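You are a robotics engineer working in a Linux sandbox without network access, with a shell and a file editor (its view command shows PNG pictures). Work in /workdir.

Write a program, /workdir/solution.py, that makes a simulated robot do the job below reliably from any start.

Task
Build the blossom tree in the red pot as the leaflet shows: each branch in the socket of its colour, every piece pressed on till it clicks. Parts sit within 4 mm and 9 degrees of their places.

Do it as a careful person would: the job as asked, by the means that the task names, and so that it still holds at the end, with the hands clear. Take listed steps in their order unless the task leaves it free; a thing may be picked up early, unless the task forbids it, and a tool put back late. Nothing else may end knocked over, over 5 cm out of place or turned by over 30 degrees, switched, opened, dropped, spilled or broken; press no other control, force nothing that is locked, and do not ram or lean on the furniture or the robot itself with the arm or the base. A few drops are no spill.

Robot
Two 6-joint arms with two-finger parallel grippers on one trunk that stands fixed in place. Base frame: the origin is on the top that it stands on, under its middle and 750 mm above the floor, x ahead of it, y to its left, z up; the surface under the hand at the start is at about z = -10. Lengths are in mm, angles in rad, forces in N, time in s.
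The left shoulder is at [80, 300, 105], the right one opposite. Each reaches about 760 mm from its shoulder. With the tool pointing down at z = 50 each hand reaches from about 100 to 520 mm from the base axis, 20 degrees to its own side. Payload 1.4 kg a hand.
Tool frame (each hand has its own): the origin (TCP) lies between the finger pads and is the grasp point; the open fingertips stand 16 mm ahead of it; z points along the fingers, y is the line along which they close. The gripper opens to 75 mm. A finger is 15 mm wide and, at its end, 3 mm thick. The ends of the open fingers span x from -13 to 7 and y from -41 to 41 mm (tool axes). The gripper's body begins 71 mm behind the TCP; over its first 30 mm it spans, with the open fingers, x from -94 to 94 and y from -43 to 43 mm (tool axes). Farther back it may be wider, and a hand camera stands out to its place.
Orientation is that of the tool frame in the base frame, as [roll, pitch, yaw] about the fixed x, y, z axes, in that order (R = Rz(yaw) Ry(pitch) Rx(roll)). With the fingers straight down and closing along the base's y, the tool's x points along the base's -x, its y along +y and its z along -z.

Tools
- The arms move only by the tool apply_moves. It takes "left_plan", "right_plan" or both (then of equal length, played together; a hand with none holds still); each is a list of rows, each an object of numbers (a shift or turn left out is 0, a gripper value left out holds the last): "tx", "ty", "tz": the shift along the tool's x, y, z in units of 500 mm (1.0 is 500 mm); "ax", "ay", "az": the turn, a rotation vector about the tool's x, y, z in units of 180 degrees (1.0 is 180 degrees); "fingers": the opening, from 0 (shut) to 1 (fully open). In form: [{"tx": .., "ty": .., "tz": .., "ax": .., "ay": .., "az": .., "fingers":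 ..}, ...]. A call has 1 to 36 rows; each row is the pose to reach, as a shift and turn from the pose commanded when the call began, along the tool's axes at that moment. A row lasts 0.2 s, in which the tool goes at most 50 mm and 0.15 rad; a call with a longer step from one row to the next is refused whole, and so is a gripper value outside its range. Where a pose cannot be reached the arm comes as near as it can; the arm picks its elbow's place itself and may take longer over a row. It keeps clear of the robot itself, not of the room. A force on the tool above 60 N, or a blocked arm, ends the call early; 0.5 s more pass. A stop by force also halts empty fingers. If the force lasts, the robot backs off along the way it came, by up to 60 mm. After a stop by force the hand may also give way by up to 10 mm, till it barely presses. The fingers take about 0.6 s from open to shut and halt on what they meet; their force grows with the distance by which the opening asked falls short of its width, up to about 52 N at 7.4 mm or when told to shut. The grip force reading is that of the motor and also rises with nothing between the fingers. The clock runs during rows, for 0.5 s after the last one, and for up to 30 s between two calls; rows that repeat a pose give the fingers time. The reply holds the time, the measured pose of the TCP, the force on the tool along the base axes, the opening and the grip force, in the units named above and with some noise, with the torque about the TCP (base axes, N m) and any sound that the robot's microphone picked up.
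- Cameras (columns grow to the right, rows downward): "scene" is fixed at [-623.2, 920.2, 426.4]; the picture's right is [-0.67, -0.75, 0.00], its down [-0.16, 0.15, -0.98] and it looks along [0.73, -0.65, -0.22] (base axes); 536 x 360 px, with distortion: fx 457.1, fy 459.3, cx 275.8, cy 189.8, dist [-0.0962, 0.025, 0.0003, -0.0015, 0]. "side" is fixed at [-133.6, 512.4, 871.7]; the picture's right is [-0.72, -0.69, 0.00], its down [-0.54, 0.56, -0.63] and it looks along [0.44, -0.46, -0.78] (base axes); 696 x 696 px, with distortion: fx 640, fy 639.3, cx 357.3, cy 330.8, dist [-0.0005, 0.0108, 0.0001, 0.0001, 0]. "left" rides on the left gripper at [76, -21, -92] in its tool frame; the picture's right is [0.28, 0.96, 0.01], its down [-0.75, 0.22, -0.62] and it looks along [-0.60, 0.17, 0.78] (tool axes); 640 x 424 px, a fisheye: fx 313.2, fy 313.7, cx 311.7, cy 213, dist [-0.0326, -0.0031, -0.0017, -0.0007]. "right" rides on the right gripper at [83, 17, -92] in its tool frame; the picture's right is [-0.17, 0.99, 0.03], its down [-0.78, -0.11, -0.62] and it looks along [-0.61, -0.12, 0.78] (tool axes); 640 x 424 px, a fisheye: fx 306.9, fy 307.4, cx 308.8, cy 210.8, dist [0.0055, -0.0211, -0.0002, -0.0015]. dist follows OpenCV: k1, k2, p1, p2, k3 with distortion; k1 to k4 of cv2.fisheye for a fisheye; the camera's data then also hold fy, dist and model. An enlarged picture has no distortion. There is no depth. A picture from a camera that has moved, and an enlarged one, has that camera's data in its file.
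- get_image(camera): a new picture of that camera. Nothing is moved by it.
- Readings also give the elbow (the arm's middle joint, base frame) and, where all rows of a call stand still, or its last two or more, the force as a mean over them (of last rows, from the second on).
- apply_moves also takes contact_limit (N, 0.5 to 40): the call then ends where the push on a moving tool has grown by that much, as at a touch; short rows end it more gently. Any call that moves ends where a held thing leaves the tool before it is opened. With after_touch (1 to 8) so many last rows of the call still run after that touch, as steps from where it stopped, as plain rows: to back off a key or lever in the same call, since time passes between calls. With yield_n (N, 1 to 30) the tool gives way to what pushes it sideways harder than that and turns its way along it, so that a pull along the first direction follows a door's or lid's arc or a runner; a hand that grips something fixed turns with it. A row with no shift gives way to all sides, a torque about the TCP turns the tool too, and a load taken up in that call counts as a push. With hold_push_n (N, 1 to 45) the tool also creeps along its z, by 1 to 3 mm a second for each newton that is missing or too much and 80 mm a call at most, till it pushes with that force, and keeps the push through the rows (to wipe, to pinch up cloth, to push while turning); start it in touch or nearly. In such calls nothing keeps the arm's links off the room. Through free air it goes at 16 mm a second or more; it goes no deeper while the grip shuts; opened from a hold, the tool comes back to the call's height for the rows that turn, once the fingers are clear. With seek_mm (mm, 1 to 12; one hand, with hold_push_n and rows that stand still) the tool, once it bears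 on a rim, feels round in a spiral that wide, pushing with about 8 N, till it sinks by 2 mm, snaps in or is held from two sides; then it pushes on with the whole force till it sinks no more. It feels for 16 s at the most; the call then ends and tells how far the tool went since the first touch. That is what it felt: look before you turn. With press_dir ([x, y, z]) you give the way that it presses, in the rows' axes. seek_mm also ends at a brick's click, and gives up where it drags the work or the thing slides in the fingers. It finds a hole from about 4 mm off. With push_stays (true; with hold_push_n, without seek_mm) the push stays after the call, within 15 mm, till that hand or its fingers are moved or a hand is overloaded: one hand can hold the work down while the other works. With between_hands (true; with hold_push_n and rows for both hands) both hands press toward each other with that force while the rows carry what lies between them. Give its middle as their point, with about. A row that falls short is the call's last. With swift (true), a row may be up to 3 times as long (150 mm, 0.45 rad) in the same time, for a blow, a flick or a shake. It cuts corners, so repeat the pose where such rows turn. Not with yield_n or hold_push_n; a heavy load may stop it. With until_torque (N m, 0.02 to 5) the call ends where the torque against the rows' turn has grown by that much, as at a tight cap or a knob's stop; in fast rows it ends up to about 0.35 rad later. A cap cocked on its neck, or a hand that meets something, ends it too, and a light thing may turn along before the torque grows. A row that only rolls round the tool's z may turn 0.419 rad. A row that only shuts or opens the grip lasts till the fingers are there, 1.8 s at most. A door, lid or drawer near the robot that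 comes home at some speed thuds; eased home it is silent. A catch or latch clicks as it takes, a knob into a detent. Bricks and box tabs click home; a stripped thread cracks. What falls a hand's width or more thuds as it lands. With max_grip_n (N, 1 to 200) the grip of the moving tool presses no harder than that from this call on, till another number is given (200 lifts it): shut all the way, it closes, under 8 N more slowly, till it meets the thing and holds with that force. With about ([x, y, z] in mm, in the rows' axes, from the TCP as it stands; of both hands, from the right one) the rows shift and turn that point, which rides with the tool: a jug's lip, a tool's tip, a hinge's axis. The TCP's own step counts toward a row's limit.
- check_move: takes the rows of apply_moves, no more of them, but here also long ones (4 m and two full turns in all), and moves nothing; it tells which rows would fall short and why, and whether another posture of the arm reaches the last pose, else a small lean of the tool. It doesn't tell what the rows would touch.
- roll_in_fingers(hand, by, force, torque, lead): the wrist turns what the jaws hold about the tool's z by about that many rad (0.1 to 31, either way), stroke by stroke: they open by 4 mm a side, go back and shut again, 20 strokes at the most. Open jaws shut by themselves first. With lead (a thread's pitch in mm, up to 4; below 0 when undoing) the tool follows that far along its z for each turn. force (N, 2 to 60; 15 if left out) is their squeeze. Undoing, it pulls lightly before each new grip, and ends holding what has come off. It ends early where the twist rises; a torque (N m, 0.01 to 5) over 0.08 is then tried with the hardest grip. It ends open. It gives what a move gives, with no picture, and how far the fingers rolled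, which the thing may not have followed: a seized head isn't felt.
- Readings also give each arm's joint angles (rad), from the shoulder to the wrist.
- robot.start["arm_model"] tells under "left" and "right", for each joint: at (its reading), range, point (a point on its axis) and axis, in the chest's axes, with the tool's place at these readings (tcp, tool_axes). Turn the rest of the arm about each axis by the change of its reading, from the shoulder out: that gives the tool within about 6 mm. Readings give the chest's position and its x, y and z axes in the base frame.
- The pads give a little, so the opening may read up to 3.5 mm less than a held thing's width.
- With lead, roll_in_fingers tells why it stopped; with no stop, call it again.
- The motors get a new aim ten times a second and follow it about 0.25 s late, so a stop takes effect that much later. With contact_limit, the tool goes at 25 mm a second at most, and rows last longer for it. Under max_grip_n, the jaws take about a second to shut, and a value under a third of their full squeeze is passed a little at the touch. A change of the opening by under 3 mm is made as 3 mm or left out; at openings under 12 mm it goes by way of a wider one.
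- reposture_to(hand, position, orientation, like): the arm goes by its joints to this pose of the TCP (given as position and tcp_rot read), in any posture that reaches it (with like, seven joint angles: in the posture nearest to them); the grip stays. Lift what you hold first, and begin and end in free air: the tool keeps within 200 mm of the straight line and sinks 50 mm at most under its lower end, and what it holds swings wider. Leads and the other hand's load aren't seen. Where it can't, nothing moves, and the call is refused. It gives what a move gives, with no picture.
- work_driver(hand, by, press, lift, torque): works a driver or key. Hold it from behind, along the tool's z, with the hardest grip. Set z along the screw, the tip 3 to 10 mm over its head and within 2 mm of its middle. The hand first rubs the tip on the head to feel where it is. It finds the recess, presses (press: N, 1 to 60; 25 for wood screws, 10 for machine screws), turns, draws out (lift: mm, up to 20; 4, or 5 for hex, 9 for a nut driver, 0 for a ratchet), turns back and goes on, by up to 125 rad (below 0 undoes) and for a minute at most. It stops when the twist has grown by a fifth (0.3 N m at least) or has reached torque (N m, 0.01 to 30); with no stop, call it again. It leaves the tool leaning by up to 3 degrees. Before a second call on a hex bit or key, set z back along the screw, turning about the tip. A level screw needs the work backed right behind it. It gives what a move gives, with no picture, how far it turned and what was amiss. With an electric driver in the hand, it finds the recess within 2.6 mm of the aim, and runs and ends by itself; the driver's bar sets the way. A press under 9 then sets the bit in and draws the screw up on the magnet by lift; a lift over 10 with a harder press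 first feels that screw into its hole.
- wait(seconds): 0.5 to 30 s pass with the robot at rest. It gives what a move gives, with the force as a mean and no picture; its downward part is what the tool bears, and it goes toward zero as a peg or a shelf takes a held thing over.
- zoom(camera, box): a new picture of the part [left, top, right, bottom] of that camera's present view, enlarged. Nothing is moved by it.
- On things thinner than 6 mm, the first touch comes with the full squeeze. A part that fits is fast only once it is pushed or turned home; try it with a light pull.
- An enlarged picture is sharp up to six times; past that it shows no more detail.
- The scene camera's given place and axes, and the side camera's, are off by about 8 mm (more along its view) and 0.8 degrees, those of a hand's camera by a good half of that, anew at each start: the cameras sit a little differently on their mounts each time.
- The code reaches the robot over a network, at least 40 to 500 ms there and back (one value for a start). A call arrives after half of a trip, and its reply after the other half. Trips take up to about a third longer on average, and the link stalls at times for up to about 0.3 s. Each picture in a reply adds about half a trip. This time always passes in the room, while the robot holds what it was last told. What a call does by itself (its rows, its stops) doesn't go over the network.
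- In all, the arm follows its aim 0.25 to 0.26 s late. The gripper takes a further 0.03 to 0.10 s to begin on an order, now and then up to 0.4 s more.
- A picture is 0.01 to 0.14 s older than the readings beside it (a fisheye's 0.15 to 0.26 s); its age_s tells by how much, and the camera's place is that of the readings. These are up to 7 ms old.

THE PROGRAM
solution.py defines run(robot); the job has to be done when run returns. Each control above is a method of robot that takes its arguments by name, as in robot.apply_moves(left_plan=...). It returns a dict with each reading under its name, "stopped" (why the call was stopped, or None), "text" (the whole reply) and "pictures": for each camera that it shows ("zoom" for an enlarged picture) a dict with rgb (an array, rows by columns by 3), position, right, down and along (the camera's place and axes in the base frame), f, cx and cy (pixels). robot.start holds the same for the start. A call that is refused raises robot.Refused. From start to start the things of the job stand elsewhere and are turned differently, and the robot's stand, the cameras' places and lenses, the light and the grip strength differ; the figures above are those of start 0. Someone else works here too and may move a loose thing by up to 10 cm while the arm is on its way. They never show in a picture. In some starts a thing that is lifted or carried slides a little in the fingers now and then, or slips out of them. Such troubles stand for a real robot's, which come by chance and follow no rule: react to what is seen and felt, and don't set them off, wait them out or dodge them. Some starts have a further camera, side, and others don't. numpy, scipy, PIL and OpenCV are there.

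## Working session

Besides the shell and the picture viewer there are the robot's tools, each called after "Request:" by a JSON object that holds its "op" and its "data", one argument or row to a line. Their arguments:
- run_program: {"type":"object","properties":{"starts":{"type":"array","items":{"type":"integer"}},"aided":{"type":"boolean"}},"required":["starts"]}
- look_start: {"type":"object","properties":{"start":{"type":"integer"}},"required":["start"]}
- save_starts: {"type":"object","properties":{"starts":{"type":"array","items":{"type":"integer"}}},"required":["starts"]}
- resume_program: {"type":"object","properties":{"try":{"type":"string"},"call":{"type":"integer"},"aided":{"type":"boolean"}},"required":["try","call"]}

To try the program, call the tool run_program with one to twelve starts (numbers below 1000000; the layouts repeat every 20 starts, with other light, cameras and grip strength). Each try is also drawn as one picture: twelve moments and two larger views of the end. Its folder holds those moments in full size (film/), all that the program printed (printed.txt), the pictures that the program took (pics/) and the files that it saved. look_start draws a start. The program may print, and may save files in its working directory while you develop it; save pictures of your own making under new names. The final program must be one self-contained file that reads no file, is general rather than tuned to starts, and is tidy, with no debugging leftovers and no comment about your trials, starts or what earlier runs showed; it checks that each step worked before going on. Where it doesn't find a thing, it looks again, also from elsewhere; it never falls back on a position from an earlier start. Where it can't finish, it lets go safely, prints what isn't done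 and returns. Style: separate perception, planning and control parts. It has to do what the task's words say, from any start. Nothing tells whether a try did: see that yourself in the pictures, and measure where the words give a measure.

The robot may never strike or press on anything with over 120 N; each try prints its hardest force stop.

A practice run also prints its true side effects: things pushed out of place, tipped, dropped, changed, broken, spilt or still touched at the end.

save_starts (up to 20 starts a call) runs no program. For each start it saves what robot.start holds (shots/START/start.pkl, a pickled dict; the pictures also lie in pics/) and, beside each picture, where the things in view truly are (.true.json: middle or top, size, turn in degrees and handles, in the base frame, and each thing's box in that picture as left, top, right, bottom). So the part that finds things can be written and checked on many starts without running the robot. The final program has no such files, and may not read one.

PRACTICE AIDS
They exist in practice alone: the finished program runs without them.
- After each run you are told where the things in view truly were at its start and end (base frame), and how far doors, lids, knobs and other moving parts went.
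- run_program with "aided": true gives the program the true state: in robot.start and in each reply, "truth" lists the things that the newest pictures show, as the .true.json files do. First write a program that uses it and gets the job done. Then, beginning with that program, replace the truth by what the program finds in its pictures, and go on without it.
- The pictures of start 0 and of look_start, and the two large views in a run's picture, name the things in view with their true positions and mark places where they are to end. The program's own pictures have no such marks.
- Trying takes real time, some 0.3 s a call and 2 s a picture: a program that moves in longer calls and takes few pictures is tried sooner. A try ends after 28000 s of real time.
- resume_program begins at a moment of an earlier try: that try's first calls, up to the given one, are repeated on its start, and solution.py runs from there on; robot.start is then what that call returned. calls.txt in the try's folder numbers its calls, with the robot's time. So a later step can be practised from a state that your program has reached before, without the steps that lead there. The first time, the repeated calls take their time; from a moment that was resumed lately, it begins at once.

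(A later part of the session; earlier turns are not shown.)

```bash
cd /workdir; cat src/30_perception.py
```

```text
# ======================================================================================
# Perception: one Kalman filter holds the errors of both arms and the poses of all things.
# It is fed by the outlines of the things in the pictures of the hands' cameras.
# ======================================================================================


class Belief:
    """What is known of the arms and the things, with the covariance of its errors."""

    def __init__(self):
        self.cov = np.zeros((0, 0))
        self.scale, self.scale_index = 1.0, self.reserve([0.05]).start
        self.table, self.table_index = -5.0, self.reserve([6.0]).start
        self.arms, self.things, self.fixtures = [], [], []

    def reserve(self, spreads):
        old = len(self.cov)
        self.cov = np.pad(self.cov, (0, len(spreads)))
        self.cov[old:, old:] = np.diag(np.square(spreads))
        return slice(old, len(self.cov))

    def loosen(self, index, spreads):
        self.cov[index, index] += np.diag(np.square(spreads))

    def fade(self, index, share):
        self.cov[index] *= share
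        self.cov[:, index] *= share

    def nudge(self, step):
        self.scale += step[self.scale_index]
        self.table += step[self.table_index]
        for item in self.arms + self.things:
            item.nudge(step)

    def snapshot(self):
        state = dict(vars(self), cov=self.cov.copy(), things=list(self.things))
        return [(self, state)] + [(item, dict(vars(item))) for item in self.arms + self.things]

    def restore(self, snapshot):
        for item, state in snapshot:
            vars(item).update(state)
        self.cov, self.things = self.cov.copy(), list(self.things)

    def solve(self, rows, weight, pull, taken):
        """One step of an iterated update; gives the whole correction and the new covariance."""
        spread = self.cov @ rows.T
        gain = spread @ np.linalg.inv(np.eye(len(rows)) + weight @ rows @ spread)
        cov = self.cov - gain @ weight @ spread.T
        return gain @ (pull + weight @ rows @ taken), (cov + cov.T) / 2

    def add(self, name, shape, frame, height):
        thing = Thing(self, name, shape)
        self.things.append(thing)
        thing.stand(frame, height)
        return thing


class Arm:
    """Where an arm and its camera truly are, given what its motors read."""

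    SLACK = 0.09 * DEG

    def __init__(self, belief, side, mount, reading):
        self.belief, self.side, self.reading = belief, side, reading
        self.base, self.mount, self.opening = pose(at=SHOULDERS[side]), mount, FULL_OPENING
        self.offset, self.slack, self.gains = np.zeros(6), np.zeros(6), np.ones(3)
        self.sag = np.array([0, 0.08, 0.1, 0.35, 0.5, 0.5]) * DEG
        self.base_index = belief.reserve([10, 10, 10, DEG, DEG, DEG])
        self.mount_index = belief.reserve([3, 3, 7, 0.5 * DEG, 0.5 * DEG, 0.5 * DEG])
        self.offset_index = belief.reserve(np.array([1, 1, 1, 4, 3, 5]) * DEG)
        self.sag_index = belief.reserve(np.array([0, 0.06, 0.08, 0.3, 0.4, 0.4]) * DEG)
        self.slack_index = belief.reserve(np.full(6, self.SLACK))
        self.load = weight_torques(reading)

    def read(self, reading, opening):
        """Takes in new motor readings; the unexplained part of the error fades with motion."""
        share = np.exp(-norm(reading - self.reading) / 0.3 - 0.03)
        self.belief.fade(self.slack_index, share)
        self.belief.loosen(self.slack_index, np.full(6, self.SLACK * np.sqrt(1 - share**2)))
        self.slack = self.slack * share
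        self.reading, self.opening, self.load = reading, opening, weight_torques(reading)

    def nudge(self, step):
        self.base = self.base @ small_pose(step[self.base_index])
        self.mount = self.mount @ small_pose(step[self.mount_index])
        self.offset = self.offset + step[self.offset_index]
        self.sag = self.sag + step[self.sag_index]
        self.slack = self.slack + step[self.slack_index]

    def joints(self):
        return self.reading + self.offset + self.sag * self.load + self.slack

    def reading_for(self, joints):
        rough = joints - self.offset - self.slack
        return rough - self.sag * weight_torques(rough)

    def joints_for(self, tool):
        return joints_for(inverse(self.base) @ tool)

    def room(self, joints):
        return joint_room(joints - self.offset)

    def pose(self):
        return self.base @ tool_pose(self.joints())

    def camera(self):
        return self.pose() @ self.mount

    def motion(self):
        """How the tool moves with each error of the belief."""
        out = np.zeros((6, len(self.belief.cov)))
        twists = adjoint(self.base) @ joint_twists(self.joints())
        out[:, self.base_index] = adjoint(self.base)
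        out[:, self.offset_index] = out[:, self.slack_index] = twists
        out[:, self.sag_index] = twists * self.load
        return out

    def camera_motion(self):
        out = self.motion()
        out[:, self.mount_index] = adjoint(self.camera())
        return out


class Thing:
    """A part whose pose is kept relative to its holder: the room (None), an arm or a part."""

    turn_known = False

    def __init__(self, belief, name, shape):
        self.belief, self.name, self.shape = belief, name, shape
        self.holder, self.local, self.index = None, np.eye(4), belief.reserve(np.zeros(6))

    def nudge(self, step):
        self.local = self.local @ small_pose(step[self.index])

    def pose(self):
        return self.local if self.holder is None else self.holder.pose() @ self.local

    def point(self, nominal):
        return carry(self.pose(), self.belief.scale * np.asarray(nominal, float))

    def centre(self):
        return self.point(self.shape.centre)

    def root(self):
        return self.holder.root() if isinstance(self.holder, Thing) else self

    def motion(self):
        size = (6, len(self.belief.cov))
        out = np.zeros(size) if self.holder is None else self.holder.motion()
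        out[:, self.index] = adjoint(self.pose())
        return out

    def put(self, holder, local, spreads):
        self.holder, self.local = holder, local
        self.belief.fade(self.index, 0)
        self.belief.loosen(self.index, spreads)

    def stand(self, frame, height, shift=4.0, spin=4 * DEG):
        """Sets it upright at a nominal height over the table."""
        belief, up = self.belief, self.index.start + 2
        frame = raised(frame, belief.table + belief.scale * height - frame[2, 3])
        self.put(None, frame, [shift, shift, 0.5, 0.3 * DEG, 0.3 * DEG, spin])
        link = np.eye(len(belief.cov))
        link[up, belief.table_index], link[up, belief.scale_index] = 1, height
        belief.cov = link @ belief.cov @ link.T

    def hand_to(self, holder):
        """Changes the holder and keeps the pose."""
        frame, motion = self.pose(), self.motion()
        self.holder, self.local = holder, frame
        if holder is not None:
            self.local, motion = inverse(holder.pose()) @ frame, motion - holder.motion()
        link = np.eye(len(self.belief.cov))
        link[self.index] = adjoint(inverse(frame)) @ motion
        self.belief.cov = link @ self.belief.cov @ link.T

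    def move_to(self, local):
        """Takes another pose in its holder, as uncertain in the holder's axes as before."""
        link = np.eye(len(self.belief.cov))
        link[self.index, self.index] = adjoint(pose(local[:3, :3].T @ self.local[:3, :3]))
        self.local, self.belief.cov = local, link @ self.belief.cov @ link.T

    def loosen(self, shift, spin, frame=None):
        """Allows for an unknown small motion, in the axes of a frame (else its own)."""
        link = np.eye(6) if frame is None else adjoint(inverse(self.pose()) @ frame)
        link = link * np.r_[np.broadcast_to(shift, 3), np.broadcast_to(spin, 3)]
        self.belief.cov[self.index, self.index] += link @ link.T


class Picture:
    """An enlarged, undistorted picture of a hand's camera, with the arm's readings."""

    def __init__(self, data, arm, reading, opening):
        self.arm, self.reading, self.opening = arm, reading, opening
        self.rgb = cv2.GaussianBlur((data["rgb"] * arm.gains).astype(np.float32), (0, 0), 0.8)
        self.focal = np.array([data["f"], data.get("fy", data["f"])])
        self.middle = np.array([data["cx"], data["cy"]])
        self.size = np.array(self.rgb.shape[1::-1])

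    def project(self, points):
        return points[..., :2] / np.maximum(points[..., 2:], 1) * self.focal + self.middle

    def share_shown(self, thing):
        pixels = self.project(carry(inverse(self.arm.camera()), thing.point(thing.shape.points)))
        return np.mean(((pixels > 0) & (pixels < self.size)).all(1))


def grey_gains(rgb):
    """Channel gains that make the commonest tint, that of table and fingers, a middle grey."""
    pixels = np.asarray(rgb, float)[::16, ::16].reshape(-1, 3) + 1
    pixels = pixels[(pixels.max(1) < 250) & (pixels.min(1) > 0.45 * pixels.max(1))]
    tints = pixels / pixels.mean(1, keepdims=True)
    alike = cdist(tints, tints) < 0.07
    grey = alike[alike.sum(1).argmax()]
    return np.sqrt(130 / np.percentile(pixels[grey], 60)) / np.median(tints[grey], 0)


def sample(image, pixels):
    return cv2.remap(image, pixels.astype(np.float32), None, cv2.INTER_LINEAR,
                     borderMode=cv2.BORDER_REPLICATE)


def likeness(rgb, look):
    """From 0 to 1, how much colours look like a material."""
    hue, saturation, value = cv2.split(cv2.cvtColor(rgb + 2, cv2.COLOR_RGB2HSV))
    middle, tolerance, pale, deep, dim, bright = np.moveaxis(np.asarray(look, np.float32), -1, 0)
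    faults = [(abs((hue - middle + 180) % 360 - 180) - tolerance) / 12,
              np.maximum(pale - saturation, saturation - deep) / 0.14,
              np.maximum(dim - value, value - bright) / 40]
    return np.exp(-sum(np.maximum(fault, 0) ** 2 for fault in faults))


def contrast(change):
    grey = change.mean(-1)
    return np.sqrt(grey**2 + 3 * ((change - grey[..., None]) ** 2).sum(-1))


def edge_score(slope, inner, outer):
    """Rates an edge by its contrast and by the material's being on its inner side only."""
    return slope / (slope + 8) * (inner - 0.6 * np.minimum(inner, outer))


class Outline:
    """Visible points of the outline of a thing or of an arm's fingertips, in its own frame."""

    def __init__(self, owner, points, normals, materials):
        self.owner, self.points, self.normals, self.materials = owner, points, normals, materials
        self.hues = np.array(list(HUES.values()))[materials]

    def place(self, picture, to_camera):
        self.scale = self.owner.belief.scale if isinstance(self.owner, Thing) else 1.0
        self.frame = to_camera @ self.owner.pose()
        self.seen = carry(self.frame, self.scale * self.points)
        self.pixels = picture.project(self.seen)
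        self.per_mm = picture.focal[0] / np.median(self.seen[:, 2])


def paint(belief, picture):
    """Draws all solids from far to near; gives the map of their numbers and their outlines."""
    to_camera, solids = inverse(picture.arm.camera()), []
    items = [(thing, thing.shape, belief.scale) for thing in belief.things]
    items += [(arm, Shape(finger_solids(arm.opening)), 1.0) for arm in belief.arms]
    for owner, shape, scale in items:
        seen = carry(to_camera @ owner.pose(), scale * shape.points)
        pixels, starts = picture.project(seen).astype(np.float32), shape.starts[:-1]
        depths = norm(np.add.reduceat(seen, starts), axis=1) / np.diff(shape.starts)
        shown = ((np.minimum.reduceat(seen[:, 2], starts) > 5)
                 & (np.maximum.reduceat(pixels, starts) > 0).all(1)
                 & (np.minimum.reduceat(pixels, starts) < picture.size).all(1))
        for i in np.flatnonzero(shown):
            hull = starts[i] + cv2.convexHull(pixels[starts[i]:shape.starts[i + 1]],
                                              returnPoints=False)[:, 0]
            solids.append((depths[i], owner, shape.materials[i],
                           np.c_[pixels[hull], np.c_[shape.points[hull], np.ones(len(hull))]
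                                 / seen[hull, 2:]]))
    solids.sort(key=lambda solid: -solid[0])
    numbers = np.full(picture.rgb.shape[:2], -1, np.int32)
    for i, solid in enumerate(solids):
        cv2.fillConvexPoly(numbers, np.round(16 * solid[3][:, :2]).astype(np.int32), i, shift=4)
    return numbers, solids


def behind_fingers(belief, picture, points):
    rays = unit(picture.arm.camera()[:3, 3] - points)
    ways = points + np.arange(0, 30, 2)[:, None, None] * rays
    return np.any([in_fingers(carry(inverse(arm.pose()), ways), arm.opening)
                   for arm in belief.arms], (0, 1))


def outlines(belief, picture, owners, spacing=4.0):
    """The outlines that the belief expects in a picture."""
    numbers, solids = paint(belief, picture)
    wanted = [i for i, solid in enumerate(solids) if solid[1] in owners and solid[2] < len(HUES)]
    if not wanted:
        return []
    begin = np.vstack([solids[i][3] for i in wanted])
    run = np.vstack([np.roll(solids[i][3], -1, 0) for i in wanted]) - begin
    lengths = norm(run[:, :2], axis=1) + 1e-9
    ends = np.cumsum(lengths)
    marks = np.arange(spacing / 2, ends[-1], spacing)
    edge = np.searchsorted(ends, marks)
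    at = begin[edge] + run[edge] * (1 - (ends[edge] - marks) / lengths[edge])[:, None]
    inside = (at[:, :2] > 6).all(1) & (at[:, :2] < picture.size - 7).all(1)
    at, edge = at[inside], edge[inside]
    normals = run[edge][:, [1, 0]] * [1, -1] / lengths[edge, None]
    number = np.repeat(wanted, [len(solids[i][3]) for i in wanted])[edge]
    materials = np.array([solid[2] for solid in solids] + [-1])

    def beside(distance):
        return numbers[tuple(np.round(at[:, :2] + distance * normals).astype(int).T[::-1])]

    free = beside(-1.2) == number
    for distance in (1.5, 4):
        behind = materials[beside(distance)]
        free &= (beside(distance) < number) & (behind != materials[number]) & (behind != PLAIN)
    out = []
    for owner in owners:
        own = free & np.array([solid[1] is owner for solid in solids])[number]
        if isinstance(owner, Thing):
            own[own] = ~behind_fingers(belief, picture, owner.point(at[own, 2:5] / at[own, 5:]))
        if own.sum() >= 12:
            out.append(Outline(owner, at[own, 2:5] / at[own, 5:], normals[own],
                               materials[number[own]]))
    return out


def colour_share(belief, picture, thing, material):
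    """How far the picture shows a material where the belief expects it on a thing."""
    numbers, solids = paint(belief, picture)
    own = [solid[1] is thing and MATERIALS[solid[2]] == material for solid in solids]
    pixels = picture.rgb[np.array(own + [False])[numbers]]
    return likeness(pixels[None], HUES[material]).mean() if len(pixels) > 20 else 0.0


def find_edges(picture, outline, reach):
    """For each outline point: how far out along its normal the best edge lies, and its score."""
    steps = np.arange(-np.ceil(reach) - 3, np.ceil(reach) + 3.01, 0.5)
    normals = outline.normals[:, None]
    line = outline.pixels[:, None] + steps[:, None] * normals
    strip = np.mean([sample(picture.rgb, line + side * normals[..., ::-1] * [1, -1])
                     for side in (-1.5, 0, 1.5)], 0)
    slope, steps = contrast(strip[:, 8:-4] - strip[:, 4:-8]), steps[6:-6]
    like = likeness(strip, outline.hues[:, None])
    score = edge_score(slope, like[:, 2:-10], like[:, 10:-2]) * np.exp(-0.5 * (steps / reach) ** 2)
    score = score[:, 1:-1]
    score *= (slope[:, 1:-1] >= slope[:, :-2]) & (slope[:, 1:-1] > slope[:, 2:])
    rows, best = np.arange(len(score)), score.argmax(1)
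    before, peak, after = (slope[rows, best + k] for k in range(3))
    fine = np.clip(0.5 * (before - after) / (before - 2 * peak + after - 1e-6), -0.5, 0.5)
    return steps[best + 1] + 0.5 * fine, score[rows, best]


def find_shift(picture, outline, reach):
    """The shift in the picture, within reach, at which the whole outline fits best; its score."""
    cell = max(1.0, reach / 30, 0.5 * outline.per_mm)
    small = cv2.resize(picture.rgb, None, fx=1 / cell, fy=1 / cell, interpolation=cv2.INTER_AREA)
    span = int(np.ceil(reach / cell))
    chosen = slice(None, None, max(1, len(outline.pixels) // 120))
    pixels, normals = (outline.pixels[chosen] + 0.5) / cell - 0.5, outline.normals[chosen]

    def around(image, at):
        padded, (x, y) = np.pad(image, span + 4, mode="edge"), np.round(at).astype(int).T + 4
        return np.lib.stride_tricks.sliding_window_view(padded, (2 * span + 1,) * 2)[y, x]

    slope, inner, outer = np.zeros((3, len(pixels), 2 * span + 1, 2 * span + 1), np.float32)
    across, down = (cv2.Sobel(small, -1, *order, scale=0.25) for order in ((1, 0), (0, 1)))
    slopes = [contrast(np.float32(x) * across + np.float32(y) * down) for x, y, _ in ring(16)[:8]]
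    bins = np.round(np.arctan2(normals[:, 1], normals[:, 0]) * 8 / np.pi) % 8
    for k in range(8):
        slope[bins == k] = around(np.maximum(slopes[k] - slopes[k - 4], 0) / 2, pixels[bins == k])
    for material in set(outline.materials[chosen]):
        like, own = likeness(small, HUES[MATERIALS[material]]), outline.materials[chosen] == material
        inner[own], outer[own] = (around(like, (pixels + d * normals)[own]) for d in (-1.5, 1.5))
    shifts = np.stack(np.meshgrid(*[np.arange(-span, span + 1)] * 2), -1)
    total = edge_score(slope, inner, outer).mean(0) * (1 - 0.15 * (shifts**2).sum(2) / span**2)
    return cell * shifts.reshape(-1, 2)[total.argmax()], total.max()


def relative_rows(belief, picture, owner, camera_motion):
    """How an owner's pose against the camera, and its size, change with the belief's errors."""
    rows = np.zeros((7, len(belief.cov)))
    rows[:6] = adjoint(inverse(owner.pose())) @ (owner.motion() - camera_motion)
    rows[6, belief.scale_index] = isinstance(owner, Thing)
    return rows


def outline_rows(picture, outline):
    """How far each outline point moves along its normal with the owner's pose and size."""
    seen = outline.seen
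    sideways = outline.normals * picture.focal / seen[:, 2:]
    slope = np.c_[sideways, -(sideways * seen[:, :2]).sum(1) / seen[:, 2]] @ outline.frame[:3, :3]
    return np.c_[slope, np.cross(outline.scale * outline.points, slope),
                 (slope * outline.points).sum(1)]


def evidence(outline, rows, misses, weights):
    """Condenses edge measurements, allowing for blur and for the shapes' own small errors."""
    rows = np.c_[rows, np.ones(len(rows))]
    weight, pull = rows.T @ (rows * weights[:, None]), rows.T @ (weights * misses)
    blur = weight[:7, 7] / (weight[7, 7] + 1 / 0.4**2)
    weight, pull = weight[:7, :7] - np.outer(blur, weight[7, :7]), pull[:7] - blur * pull[7]
    centre = outline.scale * outline.points.mean(0)
    noise = np.zeros((7, 7))
    noise[:6, :6] = adjoint(pose(at=centre)) * ([0.06] * 3 + [0.15 * DEG] * 3)
    noise[:3, 6] = 0.004 * outline.seen.mean(0) @ outline.frame[:3, :3]
    soften = np.linalg.inv(np.eye(7) + weight @ noise @ noise.T)
    return soften @ weight, soften @ pull


def align(belief, picture, owners):
    """Fits the belief to a picture; gives for each owner the share of its outline that fits."""
    taken, cov, shares = np.zeros(len(belief.cov)), belief.cov, {}
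    for stage, reach_mm in enumerate((None, 3.0, 2.0, 1.3, 0.8, 0.5)):
        if stage in (0, 1, 3):
            expected = outlines(belief, picture, owners)
        to_camera, motion = inverse(picture.arm.camera()), picture.arm.camera_motion()
        parts, shares = [], {}
        for outline in expected:
            outline.place(picture, to_camera)
            link, rows = relative_rows(belief, picture, outline.owner, motion), outline_rows(
                picture, outline)
            doubt = np.sqrt(np.percentile((rows @ (link @ belief.cov @ link.T) * rows).sum(1), 90))
            if reach_mm is None:
                if doubt < outline.per_mm:
                    continue
                shift, _ = find_shift(picture, outline, min(3 * doubt, 200))
                misses = outline.normals @ shift
                weights = np.full(len(rows), 8 / len(rows) / outline.per_mm**2)
            else:
                reach = max(2.5, min(reach_mm * outline.per_mm * max(1, doubt / outline.per_mm / 6),
                                     3 * doubt + outline.per_mm))
                misses, scores = find_edges(picture, outline, reach)
                weights = ((scores > 0.08) * np.minimum(scores / 0.3, 1) / 2
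                           / (1 + (misses / (0.4 * reach)) ** 2) ** 2 / max(1, reach / 4) ** 2)
                near = abs(misses) < max(1.2, 0.3 * outline.per_mm)
                shares[outline.owner] = np.mean((scores > 0.08) & near)
            parts.append((link, *evidence(outline, rows, misses, weights)))
        if parts:
            link, weights, pulls = zip(*parts)
            step, cov = belief.solve(np.vstack(link), block_diag(*weights), np.hstack(pulls), taken)
            belief.nudge(step - taken)
            taken = step
    belief.cov = cov
    return shares


FITS = 0.4  # the share of an outline that has to lie on edges for a thing to count as seen


def observe(belief, picture, owners):
    """Takes in those of the owners that the picture bears out; gives their shares."""
    picture.arm.read(picture.reading, picture.opening)
    before = belief.snapshot()
    while owners:
        shares = align(belief, picture, owners)
        owners = [owner for owner, share in shares.items() if share >= FITS]
        if len(owners) == len(shares):
            return shares
        belief.restore(before)
    return {}


def locate(belief, picture, thing, guesses, reach_mm, companions=()):
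    """Fits a thing from the likeliest of some guessed poses in its holder; gives its share."""
    picture.arm.read(picture.reading, picture.opening)
    before, to_camera, rated = belief.snapshot(), inverse(picture.arm.camera()), []
    for guess in guesses:
        thing.local = guess
        for outline in outlines(belief, picture, [thing]):
            outline.place(picture, to_camera)
            rated.append((find_shift(picture, outline, reach_mm * outline.per_mm)[1], guess))
    best, result = 0.0, before
    for _, guess in sorted(rated, key=lambda pair: -pair[0])[:3]:
        belief.restore(before)
        thing.move_to(guess)
        share = observe(belief, picture, [thing, *companions]).get(thing, 0.0)
        if share > best + 0.02:
            best, result = share, belief.snapshot()
    belief.restore(result)
    return best


def fit_mount(belief, pictures):
    """Finds a camera's place on its hand from pictures of the fingers; tells if that worked."""
    arm, before = pictures[0].arm, belief.snapshot()
    best, result = 0.7, before
    for depth in (0, 5, -5, 10, -10, 15, -15):
        belief.restore(before)
        arm.mount = arm.mount @ pose(at=depth * Z)
        share = min(observe(belief, picture, [arm]).get(arm, 0) for picture in pictures)
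        if share > best + 0.02:
            best, result = share, belief.snapshot()
    belief.restore(result)
    return result is not before


def sweep(belief, pictures, shape, height, area, yaws, sizes=(1.0,), cell=2.0, count=3):
    """Searches an area of the table for an upright shape; gives the best (score, pose) pairs."""
    margin = int(max(norm(p[:2]) for p, _, _ in shape.probes) * belief.scale * max(sizes) / cell) + 2
    xs, ys = (np.arange(low - margin * cell, high + margin * cell, cell) for low, high in area)
    grid = np.stack([*np.meshgrid(xs, ys, indexing="ij"), np.zeros((len(xs), len(ys)))], -1)
    floor, views, layers = belief.table + belief.scale * height, [], {}
    before = belief.snapshot()
    for picture in pictures:
        picture.arm.read(picture.reading, picture.opening)
        numbers, solids = paint(belief, picture)
        clear = np.array([isinstance(s[1], Thing) for s in solids] + [True], np.float32)[numbers]
        clear[[0, -1]] = clear[:, [0, -1]] = 0
        views.append((picture, inverse(picture.arm.camera()), clear))
    belief.restore(before)

    def layer(material, z):
        if (material, z) not in layers:
            total, seen = 0, 0.3
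            for picture, to_camera, clear in views:
                pixels = picture.project(carry(to_camera, grid + (floor + z) * Z))
                shown = sample(clear, pixels)
                total = total + shown * likeness(sample(picture.rgb, pixels), HUES[material]) ** 2
                seen = seen + shown
            layers[material, z] = cv2.GaussianBlur(total / seen, (0, 0), 0.7)
        return layers[material, z]

    rows, columns = len(xs) - 2 * margin, len(ys) - 2 * margin
    best, best_yaw = np.full((rows, columns), -np.inf), np.zeros((rows, columns))
    points = np.array([point for point, _, _ in shape.probes])
    for yaw in yaws:
        for size in sizes:
            score = np.zeros((rows, columns), np.float32)
            placed = belief.scale * size * points @ about(Z, yaw).T
            for (x, y, z), (_, material, weight) in zip(placed, shape.probes):
                i, j = margin + round(x / cell), margin + round(y / cell)
                score += weight * layer(material, 3 * round(z / 3))[i:i + rows, j:j + columns]
            best_yaw[score > best] = yaw
            best = np.maximum(best, score)
    best /= sum(max(weight, 0) for _, _, weight in shape.probes)
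    places, found = grid[margin:-margin, margin:-margin] + floor * Z, []
    for _ in range(count):
        peak = np.unravel_index(best.argmax(), best.shape)
        found.append((best[peak], upright(places[peak], best_yaw[peak])))
        best[norm(places - places[peak], axis=2) < 22] = -np.inf
    return found


def spot_flowers(belief, picture, area, height, cell=2.0):
    """Yellow and green patches of a flower's size that no known thing explains.

    Gives (score, kind, place) for each, supposing that it lies at a height over the table.
    """
    picture.arm.read(picture.reading, picture.opening)
    xs, ys = (np.arange(low, high, cell) for low, high in area)
    grid = np.stack(np.meshgrid(xs, ys, belief.table + height, indexing="ij"), -1)[:, :, 0]
    pixels = picture.project(carry(inverse(picture.arm.camera()), grid))
    free = cv2.erode(np.float32(paint(belief, picture)[0] < 0), np.ones((5, 5)), borderValue=0)
    shown, (red, green, blue) = sample(free, pixels), cv2.split(sample(picture.rgb, pixels))
    offsets = cell / belief.scale * np.moveaxis(np.mgrid[-15:16, -15:16], 0, -1)

    def patch(radius, at=(0, 0)):
        inside = np.float32(norm(offsets - at, axis=2) < radius)
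        return inside / inside.sum()

    tints = {"blossom": green - blue - 3 * np.maximum(green - red, 0),
             "sprig": np.minimum(2 * (green - red), green - blue)}
    spots = []
    for kind, tint in tints.items():
        tint = np.maximum(tint, 0)
        middle = cv2.filter2D(tint, -1, patch(13))
        around = np.sort([cv2.filter2D(tint, -1, patch(5, 23 * at[:2])) for at in ring(10)], 0)
        score = (middle - around[-4:].mean(0)) / (middle + 25)
        peaks = ((score == cv2.dilate(score, np.uint8(patch(24) > 0))) & (score > 0.2)
                 & (cv2.filter2D(shown, -1, patch(15)) > 0.9))
        spots += [(value, kind, place) for value, place in zip(score[peaks], grid[peaks])]
    return sorted(spots, key=lambda spot: -spot[0])
```

```bash
cd /workdir; cat src/40_planning.py src/50_control.py
```

```text
# ======================================================================================
# Planning: free space, paths, viewpoints and grasps
# ======================================================================================

FAR = 40.0  # clearances beyond this are not told apart
JOINT_MARGIN = 0.05


def moved_balls(frames, balls):
    centres = carry(frames, balls[:, :3])
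    return np.concatenate([centres, np.broadcast_to(balls[:, 3:], centres.shape[:-1] + (1,))], -1)


def ball_gaps(first, second):
    return (cdist(first[:, :3], second[:, :3]) - second[:, 3]).min(1) - first[:, 3]


class Space:
    """What one arm, with what it holds, has to keep clear of at this moment."""

    def __init__(self, belief, arm, opening=None, ignore=()):
        self.arm, self.table, self.boxes, self.clumps = arm, belief.table, list(belief.fixtures), []
        self.hand = hand_balls(arm.opening if opening is None else opening, arm.mount[:3, 3])
        for thing in belief.things:
            if thing in ignore:
                continue
            balls, frame = belief.scale * thing.shape.balls, thing.pose()
            self.boxes += [(frame @ pose(at=belief.scale * middle[:3, 3]), belief.scale * half)
                           for middle, half in thing.shape.boxes]
            if thing.holder is arm:
                self.hand = np.vstack([self.hand, moved_balls(thing.local, balls)])
            elif len(balls):
                self.clumps.append(moved_balls(frame, balls))
        for other in belief.arms:
            if other is not arm and other not in ignore:
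                frames = [other.base @ frame for frame in links(other.joints())[:5]] + [other.pose()]
                parts = LINK_BALLS + [hand_balls(other.opening, other.mount[:3, 3])]
                self.clumps += [moved_balls(f, b + [0, 0, 0, 10]) for f, b in zip(frames, parts)]
        middles = [clump[:, :3].mean(0) for clump in self.clumps]
        self.bounds = [(m, (norm(c[:, :3] - m, axis=1) + c[:, 3]).max())
                       for m, c in zip(middles, self.clumps)]

    def gaps(self, balls):
        """The clearance of each ball."""
        centres, radii = balls[:, :3], balls[:, 3]
        gaps = np.minimum(centres[:, 2] - self.table - radii, FAR)
        for middle, half in self.boxes:
            beyond = abs(carry(inverse(middle), centres)) - half
            gaps = np.minimum(gaps, norm(np.maximum(beyond, 0), axis=1) - radii)
        for clump, (middle, radius) in zip(self.clumps, self.bounds):
            near = cdist(centres, [middle])[:, 0] - radii - radius < gaps
            if near.any():
                gaps[near] = np.minimum(gaps[near], ball_gaps(balls[near], clump))
        return gaps

    def clearance(self, joints):
        """The least clearance of the arm in each posture, from the room and from itself."""
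        joints = np.atleast_2d(joints)
        frames = [self.arm.base @ frame for frame in links(np.nan_to_num(joints))]
        hand = moved_balls(frames[5] @ TOOL_AT_ZERO, self.hand)
        limbs = [moved_balls(frame, balls) for frame, balls in zip(frames, LINK_BALLS)]
        moving = np.concatenate(limbs[1:] + [hand], 1)
        gaps = self.gaps(moving.reshape(-1, 4)).reshape(len(joints), -1).min(1)
        own = [ball_gaps(h, body).min() for h, body in zip(hand, np.concatenate(limbs[:2], 1))]
        allowed = (self.arm.room(joints) > JOINT_MARGIN / 2) & unfolded(joints - self.arm.offset)
        return np.where(allowed & (np.array(own) > 8), gaps, -FAR)

    def in_sight(self, eye, target, spare):
        """Whether nothing stands between an eye and the surroundings of a target."""
        near = target + spare * unit(eye - target)
        ray = ball_row([*near, 4], [*eye, 1], 30)
        return all(ball_gaps(ray, clump).min() > 0 for clump in self.clumps)


def plan_path(space, start, goal, gap, rng, rounds=250):
    """Joint postures from start to goal that keep a gap, or as much of it as the ends allow."""
    ends = np.array([start, goal])
    end_gaps = space.clearance(ends) - 0.7

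    def free_part(a, b):
        way = np.linspace(a, b, int(norm(b - a) / 0.02) + 2)
        for first in range(0, len(way), 16):
            part = way[first:first + 16]
            need = np.minimum(gap, (end_gaps + 25 * cdist(part, ends)).min(1))
            blocked = space.clearance(part) < need
            if blocked.any():
                return way[max(0, first + blocked.argmax() - 3)], False
        return b, True

    def grow(tree, towards):
        branch = min(tree, key=lambda path: norm(path[-1] - towards))
        reached, whole = free_part(branch[-1], towards)
        tree.append(branch + [reached])
        return whole

    trees, joined = ([[start]], [[goal]]), False
    if grow(trees[0], goal):
        return [start, goal]
    for attempt in range(rounds):
        first, second = trees[attempt % 2], trees[1 - attempt % 2]
        sampled = start + rng.uniform(-0.1, 1.1) * (goal - start) + rng.normal(0, 0.25, 6)
        grow(first, sampled - rng.uniform(0, 0.5) * np.array([0, 0.5, 1, 0, 0, 0]))
        joined = grow(second, first[-1][-1])
        if joined:
            break
    if not joined:
        return None
    rest, path = trees[0][-1][1:] + trees[1][-1][::-1], [start]
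    while rest:
        skip = next((i for i in range(len(rest) - 1, 0, -1) if free_part(path[-1], rest[i])[1]), 0)
        path, rest = path + [rest[skip]], rest[skip + 1:]
    return path


def viewpoints(space, target, distance, gap, rng, cost=None, spare=25.0, count=3000):
    """Postures from which the arm's camera sees a target past its fingers, the best first.

    cost(joints, directions) rates postures; by default the nearest one is the best.
    """
    arm = space.arm
    outward = target - arm.base[:3, 3]
    turns = tool_turn(np.arctan2(outward[1], outward[0]) + rng.uniform(-1.9, 1.9, count),
                      rng.uniform(-0.3, 1.0, count), rng.normal(0, 0.25, count))
    rays = unit(np.c_[rng.uniform(-0.3, 0.3, count), rng.uniform(-0.42, -0.2, count), np.ones(count)])
    in_tool = carry(arm.mount, rays * rng.uniform(*distance, (count, 1)))
    tools = pose(turns, target - (turns @ in_tool[..., None])[..., 0])
    joints = arm.joints_for(tools)
    usable = (arm.room(joints) > 2 * JOINT_MARGIN) & (abs(joints[:, 4]) < 1.1)
    joints, eyes = joints[usable], (tools[usable] @ arm.mount)[:, :3, 3]
    costs = cost(joints, unit(target - eyes)) if cost else norm(joints - arm.joints(), axis=1)
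    for i in np.argsort(costs):
        if space.clearance(joints[i])[0] >= gap and space.in_sight(eyes[i], target, spare):
            yield joints[i]


def fingertips_at(point, headings, tilts, rolls=(0,)):
    """Tool poses with the fingers' ends at a point, for all combinations of angles in degrees."""
    angles = np.meshgrid(headings, tilts, rolls, indexing="ij")
    return pose(tool_turn(*(a.ravel() * DEG for a in angles)), point) @ pose(at=-FINGERTIP)


def fingertips_on(point):
    """Tool poses in which the lowest corner of the shut fingers rests on a point."""
    tools = fingertips_at((0, 0, 0), range(0, 360, 15), (10, 20, 30, 40), (-15, 0, 15))
    corners = carry(tools, FINGERTIP + block([(3.8, 0.9, -1.8)]))
    lowest = corners[np.arange(len(tools)), corners[..., 2].argmin(1)]
    return pose(at=point - lowest + 1.8 * Z) @ tools


def rate_tools(space, tools, rise, way=40.0):
    """Rates tool poses to work at, from 0 (unusable) to 1; gives the best way out of each too."""
    arm, ratings, ways = space.arm, np.zeros(len(tools)), np.zeros((len(tools), 3))
    joints = arm.joints_for(tools)
    room = np.minimum(arm.room(joints), arm.room(arm.joints_for(raised(tools, rise))))
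    usable = np.flatnonzero((room > JOINT_MARGIN) & (abs(joints[:, 4]) < 1.1))
    if not len(usable):
        return ratings, ways
    gaps = space.clearance(joints[usable])
    for i, gap in zip(usable[gaps > 1], gaps[gaps > 1]):
        back = -tools[i, :3, 2]
        for out in way * unit(np.array([Z + back, Z, back, back + tools[i, :3, 0]])):
            along = space.clearance(arm.joints_for(pose(at=np.outer([0.25, 0.5, 1], out)) @ tools[i]))
            rating = (min(gap, along.min(), 0.7 * along[-1], 7.5) - 1) / 6.5
            rating *= np.tanh(room[i] / 0.17)
            if rating > ratings[i]:
                ratings[i], ways[i] = rating, out
            if along.min() >= min(gap, 7.5) and along[-1] > 11:
                break
    return ratings, ways
# ======================================================================================
# Control: moving the soft arms, gripping, pressing and taking pictures
# ======================================================================================


class Trouble(Exception):
    """A step did not work out; it may be tried again."""


def frame_of(axes, at):
    return pose(Rotation.from_matrix(np.array(axes, float).T).as_matrix(), at)


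def camera_frame(data):
    return frame_of([data["right"], data["down"], data["along"]], data["position"])


def rows_needed(start, end):
    step = inverse(start) @ end
    return max(norm(step[:3, 3]) / 40, norm(turn_vector(step)) / 0.13)


class Hand:
    """Drives one arm by joint aims, which it sends as tool poses."""

    def __init__(self, robot, belief, side):
        self.robot, self.side, self.reply, self.heard = robot, side, robot.start, ""
        self.from_base = pose(at=-SHOULDERS[side])
        self.lens = robot.get_image(camera=side)["pictures"][side]
        self.mount = inverse(self.measured()) @ self.from_base @ camera_frame(self.lens)
        self.aim = joints_for(self.measured())
        self.arm = Arm(belief, side, self.mount, self.aim)
        belief.arms.append(self.arm)
        self.swing = self.aim[0]  # of the first link, beyond the backlash
        self.drag, self.bias = np.zeros((2, 6))  # the way that friction acts; the rest of the lag

    def value(self, name):
        return np.array(self.reply[f"{self.side}_{name}"], float)

    def measured(self):
        rotation = Rotation.from_euler("xyz", self.value("tcp_rot")).as_matrix()
        return self.from_base @ pose(rotation, self.value("position"))

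    def reading_of(self, tool):
        joints = joints_for(tool)
        self.swing = np.clip(self.swing, joints[0] - SWING_BACKLASH, joints[0] + SWING_BACKLASH)
        return np.r_[self.swing, joints[1:]]

    def sync(self):
        self.arm.read(self.reading_of(self.measured()), float(self.value("opening")))

    def play(self, aims, opening=None, **options):
        """Runs through joint aims, one for each row."""
        steps = [self.aim]
        for aim in aims:
            if not np.isfinite(aim).all():
                raise Trouble("a pose is out of reach")
            count = int(rows_needed(tool_pose(steps[-1]), tool_pose(aim)) / 1.1) + 1
            steps += list(np.linspace(steps[-1], aim, count + 1)[1:])
        for first in range(1, len(steps), 36):
            self.send(np.array(steps[first:first + 36]), opening, options)

    def send(self, aims, opening, options):
        steps = inverse(tool_pose(self.aim)) @ tool_pose(aims)
        rows = [dict(zip(("tx", "ty", "tz", "ax", "ay", "az"), map(float, row)))
                for row in np.c_[steps[:, :3, 3] / 500, turn_vector(steps) / np.pi]]
        if opening is not None:
            rows[0]["fingers"] = float(np.clip(opening / FULL_OPENING, 0, 1))
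        try:
            self.reply = self.robot.apply_moves(**{f"{self.side}_plan": rows}, **options)
        except self.robot.Refused as refusal:
            raise Trouble(f"a move was refused: {refusal}") from None
        self.sync()
        self.heard += str(self.reply.get("heard") or "")
        short = any("out of reach" in key for key in self.reply)
        if short or self.reply["stopped"]:
            why = self.reply["stopped"] or "the arm fell short"
            self.take_aim_anew()
            raise Trouble(why)
        self.aim = aims[-1]

    def take_aim_anew(self):
        """Makes the commanded pose a known one again, after a move that did not run as told."""
        self.aim = joints_for(self.measured())
        try:
            self.reply = self.robot.reposture_to(hand=self.side,
                                                 position=self.value("position").tolist(),
                                                 orientation=self.value("tcp_rot").tolist())
        except self.robot.Refused:
            return
        self.sync()

    def follow(self, path, opening=None, pace=1.0):
        """Goes along true joint postures and slows down at each of them."""
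        corners, aims = [self.aim] + [self.arm.reading_for(joints) for joints in path[1:]], []
        for start, end in zip(corners, corners[1:]):
            tools = tool_pose(np.linspace(start, end, 9))
            length = sum(rows_needed(a, b) for a, b in zip(tools, tools[1:])) / pace
            count = np.arange(int(1.1 * length) + 3)
            speeds = np.minimum(np.minimum(count, count[::-1]) + 1, 3)
            aims += list(start + np.outer(np.cumsum(speeds) / speeds.sum(), end - start))
        self.play(aims + 2 * aims[-1:], opening)
        self.drag = np.clip(self.drag + (corners[-1] - corners[-2]) / JOINT_FRICTION, -1, 1)
        self.bias = 0.6 * (self.aim - self.arm.reading - self.drag * JOINT_FRICTION)

    def creep(self, tools, opening=None):
        """Goes through true tool poses, aiming past each by the lag that friction causes."""
        arm, aims, last = self.arm, [], self.arm.reading
        for joints in arm.joints_for(tools):
            wanted = arm.reading_for(joints)
            self.drag = np.clip(self.drag + np.nan_to_num(wanted - last) / (0.12 * DEG), -1, 1)
            aims.append(wanted + self.bias + self.drag * JOINT_FRICTION)
            last = wanted
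        self.play(aims + aims[-1:], opening)
        self.bias = self.bias + 0.5 * np.clip(last - arm.reading, -0.25 * DEG, 0.25 * DEG)

    def line(self, goal, step=6.0, opening=None):
        """Goes straight to a true tool pose, by a step for each row and slower at the end."""
        start = self.arm.pose()
        count = int(40 * rows_needed(start, goal) / step + 0.5) + 1
        self.creep(between(start, goal, 1 - np.linspace(1, 0, count + 1)[1:] ** 1.5), opening)

    def settle(self, goal, point, within=0.4):
        """Homes in on a true tool pose, till a point of the tool is right above or below its place."""
        for _ in range(6):
            miss = carry(goal, point) - carry(self.arm.pose(), point)
            if norm(miss[:2]) < within and abs(miss[2]) < 1.2:
                break
            self.line(goal)

    def grip(self, opening, force=200):
        self.play([self.aim], opening, max_grip_n=force)

    def strain(self, point, force):
        """How far past the joints the aims have to lie for a force at a point."""
        base = inverse(self.arm.base)
        torques = joint_torques(self.arm.joints(), carry(base, point), base[:3, :3] @ force)
        return torques / JOINT_STIFFNESS

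    def press(self, point, forces, stir=0.15):
        """Pushes down at a point, harder and harder till there is a click; tells if there was.

        The push leans round in a narrow cone, which frees a peg that jams in its socket.
        """
        rest, per_newton = self.aim, np.array([self.strain(point, axis) for axis in (X, Y, Z)])
        cone = stir * np.sin(np.linspace(0, np.pi, 18))[:, None] * np.tile(ring(6), (3, 1)) - Z
        self.heard, last = "", 0.0
        for force in forces:
            pushes = np.vstack([np.outer(np.linspace(last, force, 4)[1:], -Z), force * cone])
            self.play(rest + pushes @ per_newton)
            last = force
            if self.clicked():
                break
        self.play(rest - np.outer(np.linspace(last, 0, 6)[1:], per_newton[2]))
        return self.clicked()

    def clicked(self):
        return "snap" in self.heard or "click" in self.heard

    def picture(self, target, size):
        """An enlarged picture of a ball around a target."""
        height, width = np.shape(self.lens["rgb"])[:2]
        seen = carry(inverse(self.arm.camera()), target)
        angle = np.arctan2(norm(seen[:2]), seen[2])
        middle = [self.lens["cx"], self.lens["cy"]] + self.lens["f"] * angle * unit(seen[:2])
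        half = np.full(2, np.clip(self.lens["f"] * size / 2 / norm(seen), 50, 0.45 * height))
        middle = np.clip(middle, half, [width, height] - half)
        corners = [float(v) for v in np.r_[middle - half, middle + half]]
        data = self.robot.zoom(camera=self.side, box=corners)["pictures"]["zoom"]
        reading = self.reading_of(self.from_base @ camera_frame(data) @ inverse(self.mount))
        return Picture(data, self.arm, reading, self.arm.opening)

    def wide_picture(self):
        return self.picture(carry(self.arm.pose(), 200 * Z), 1000.0)
```

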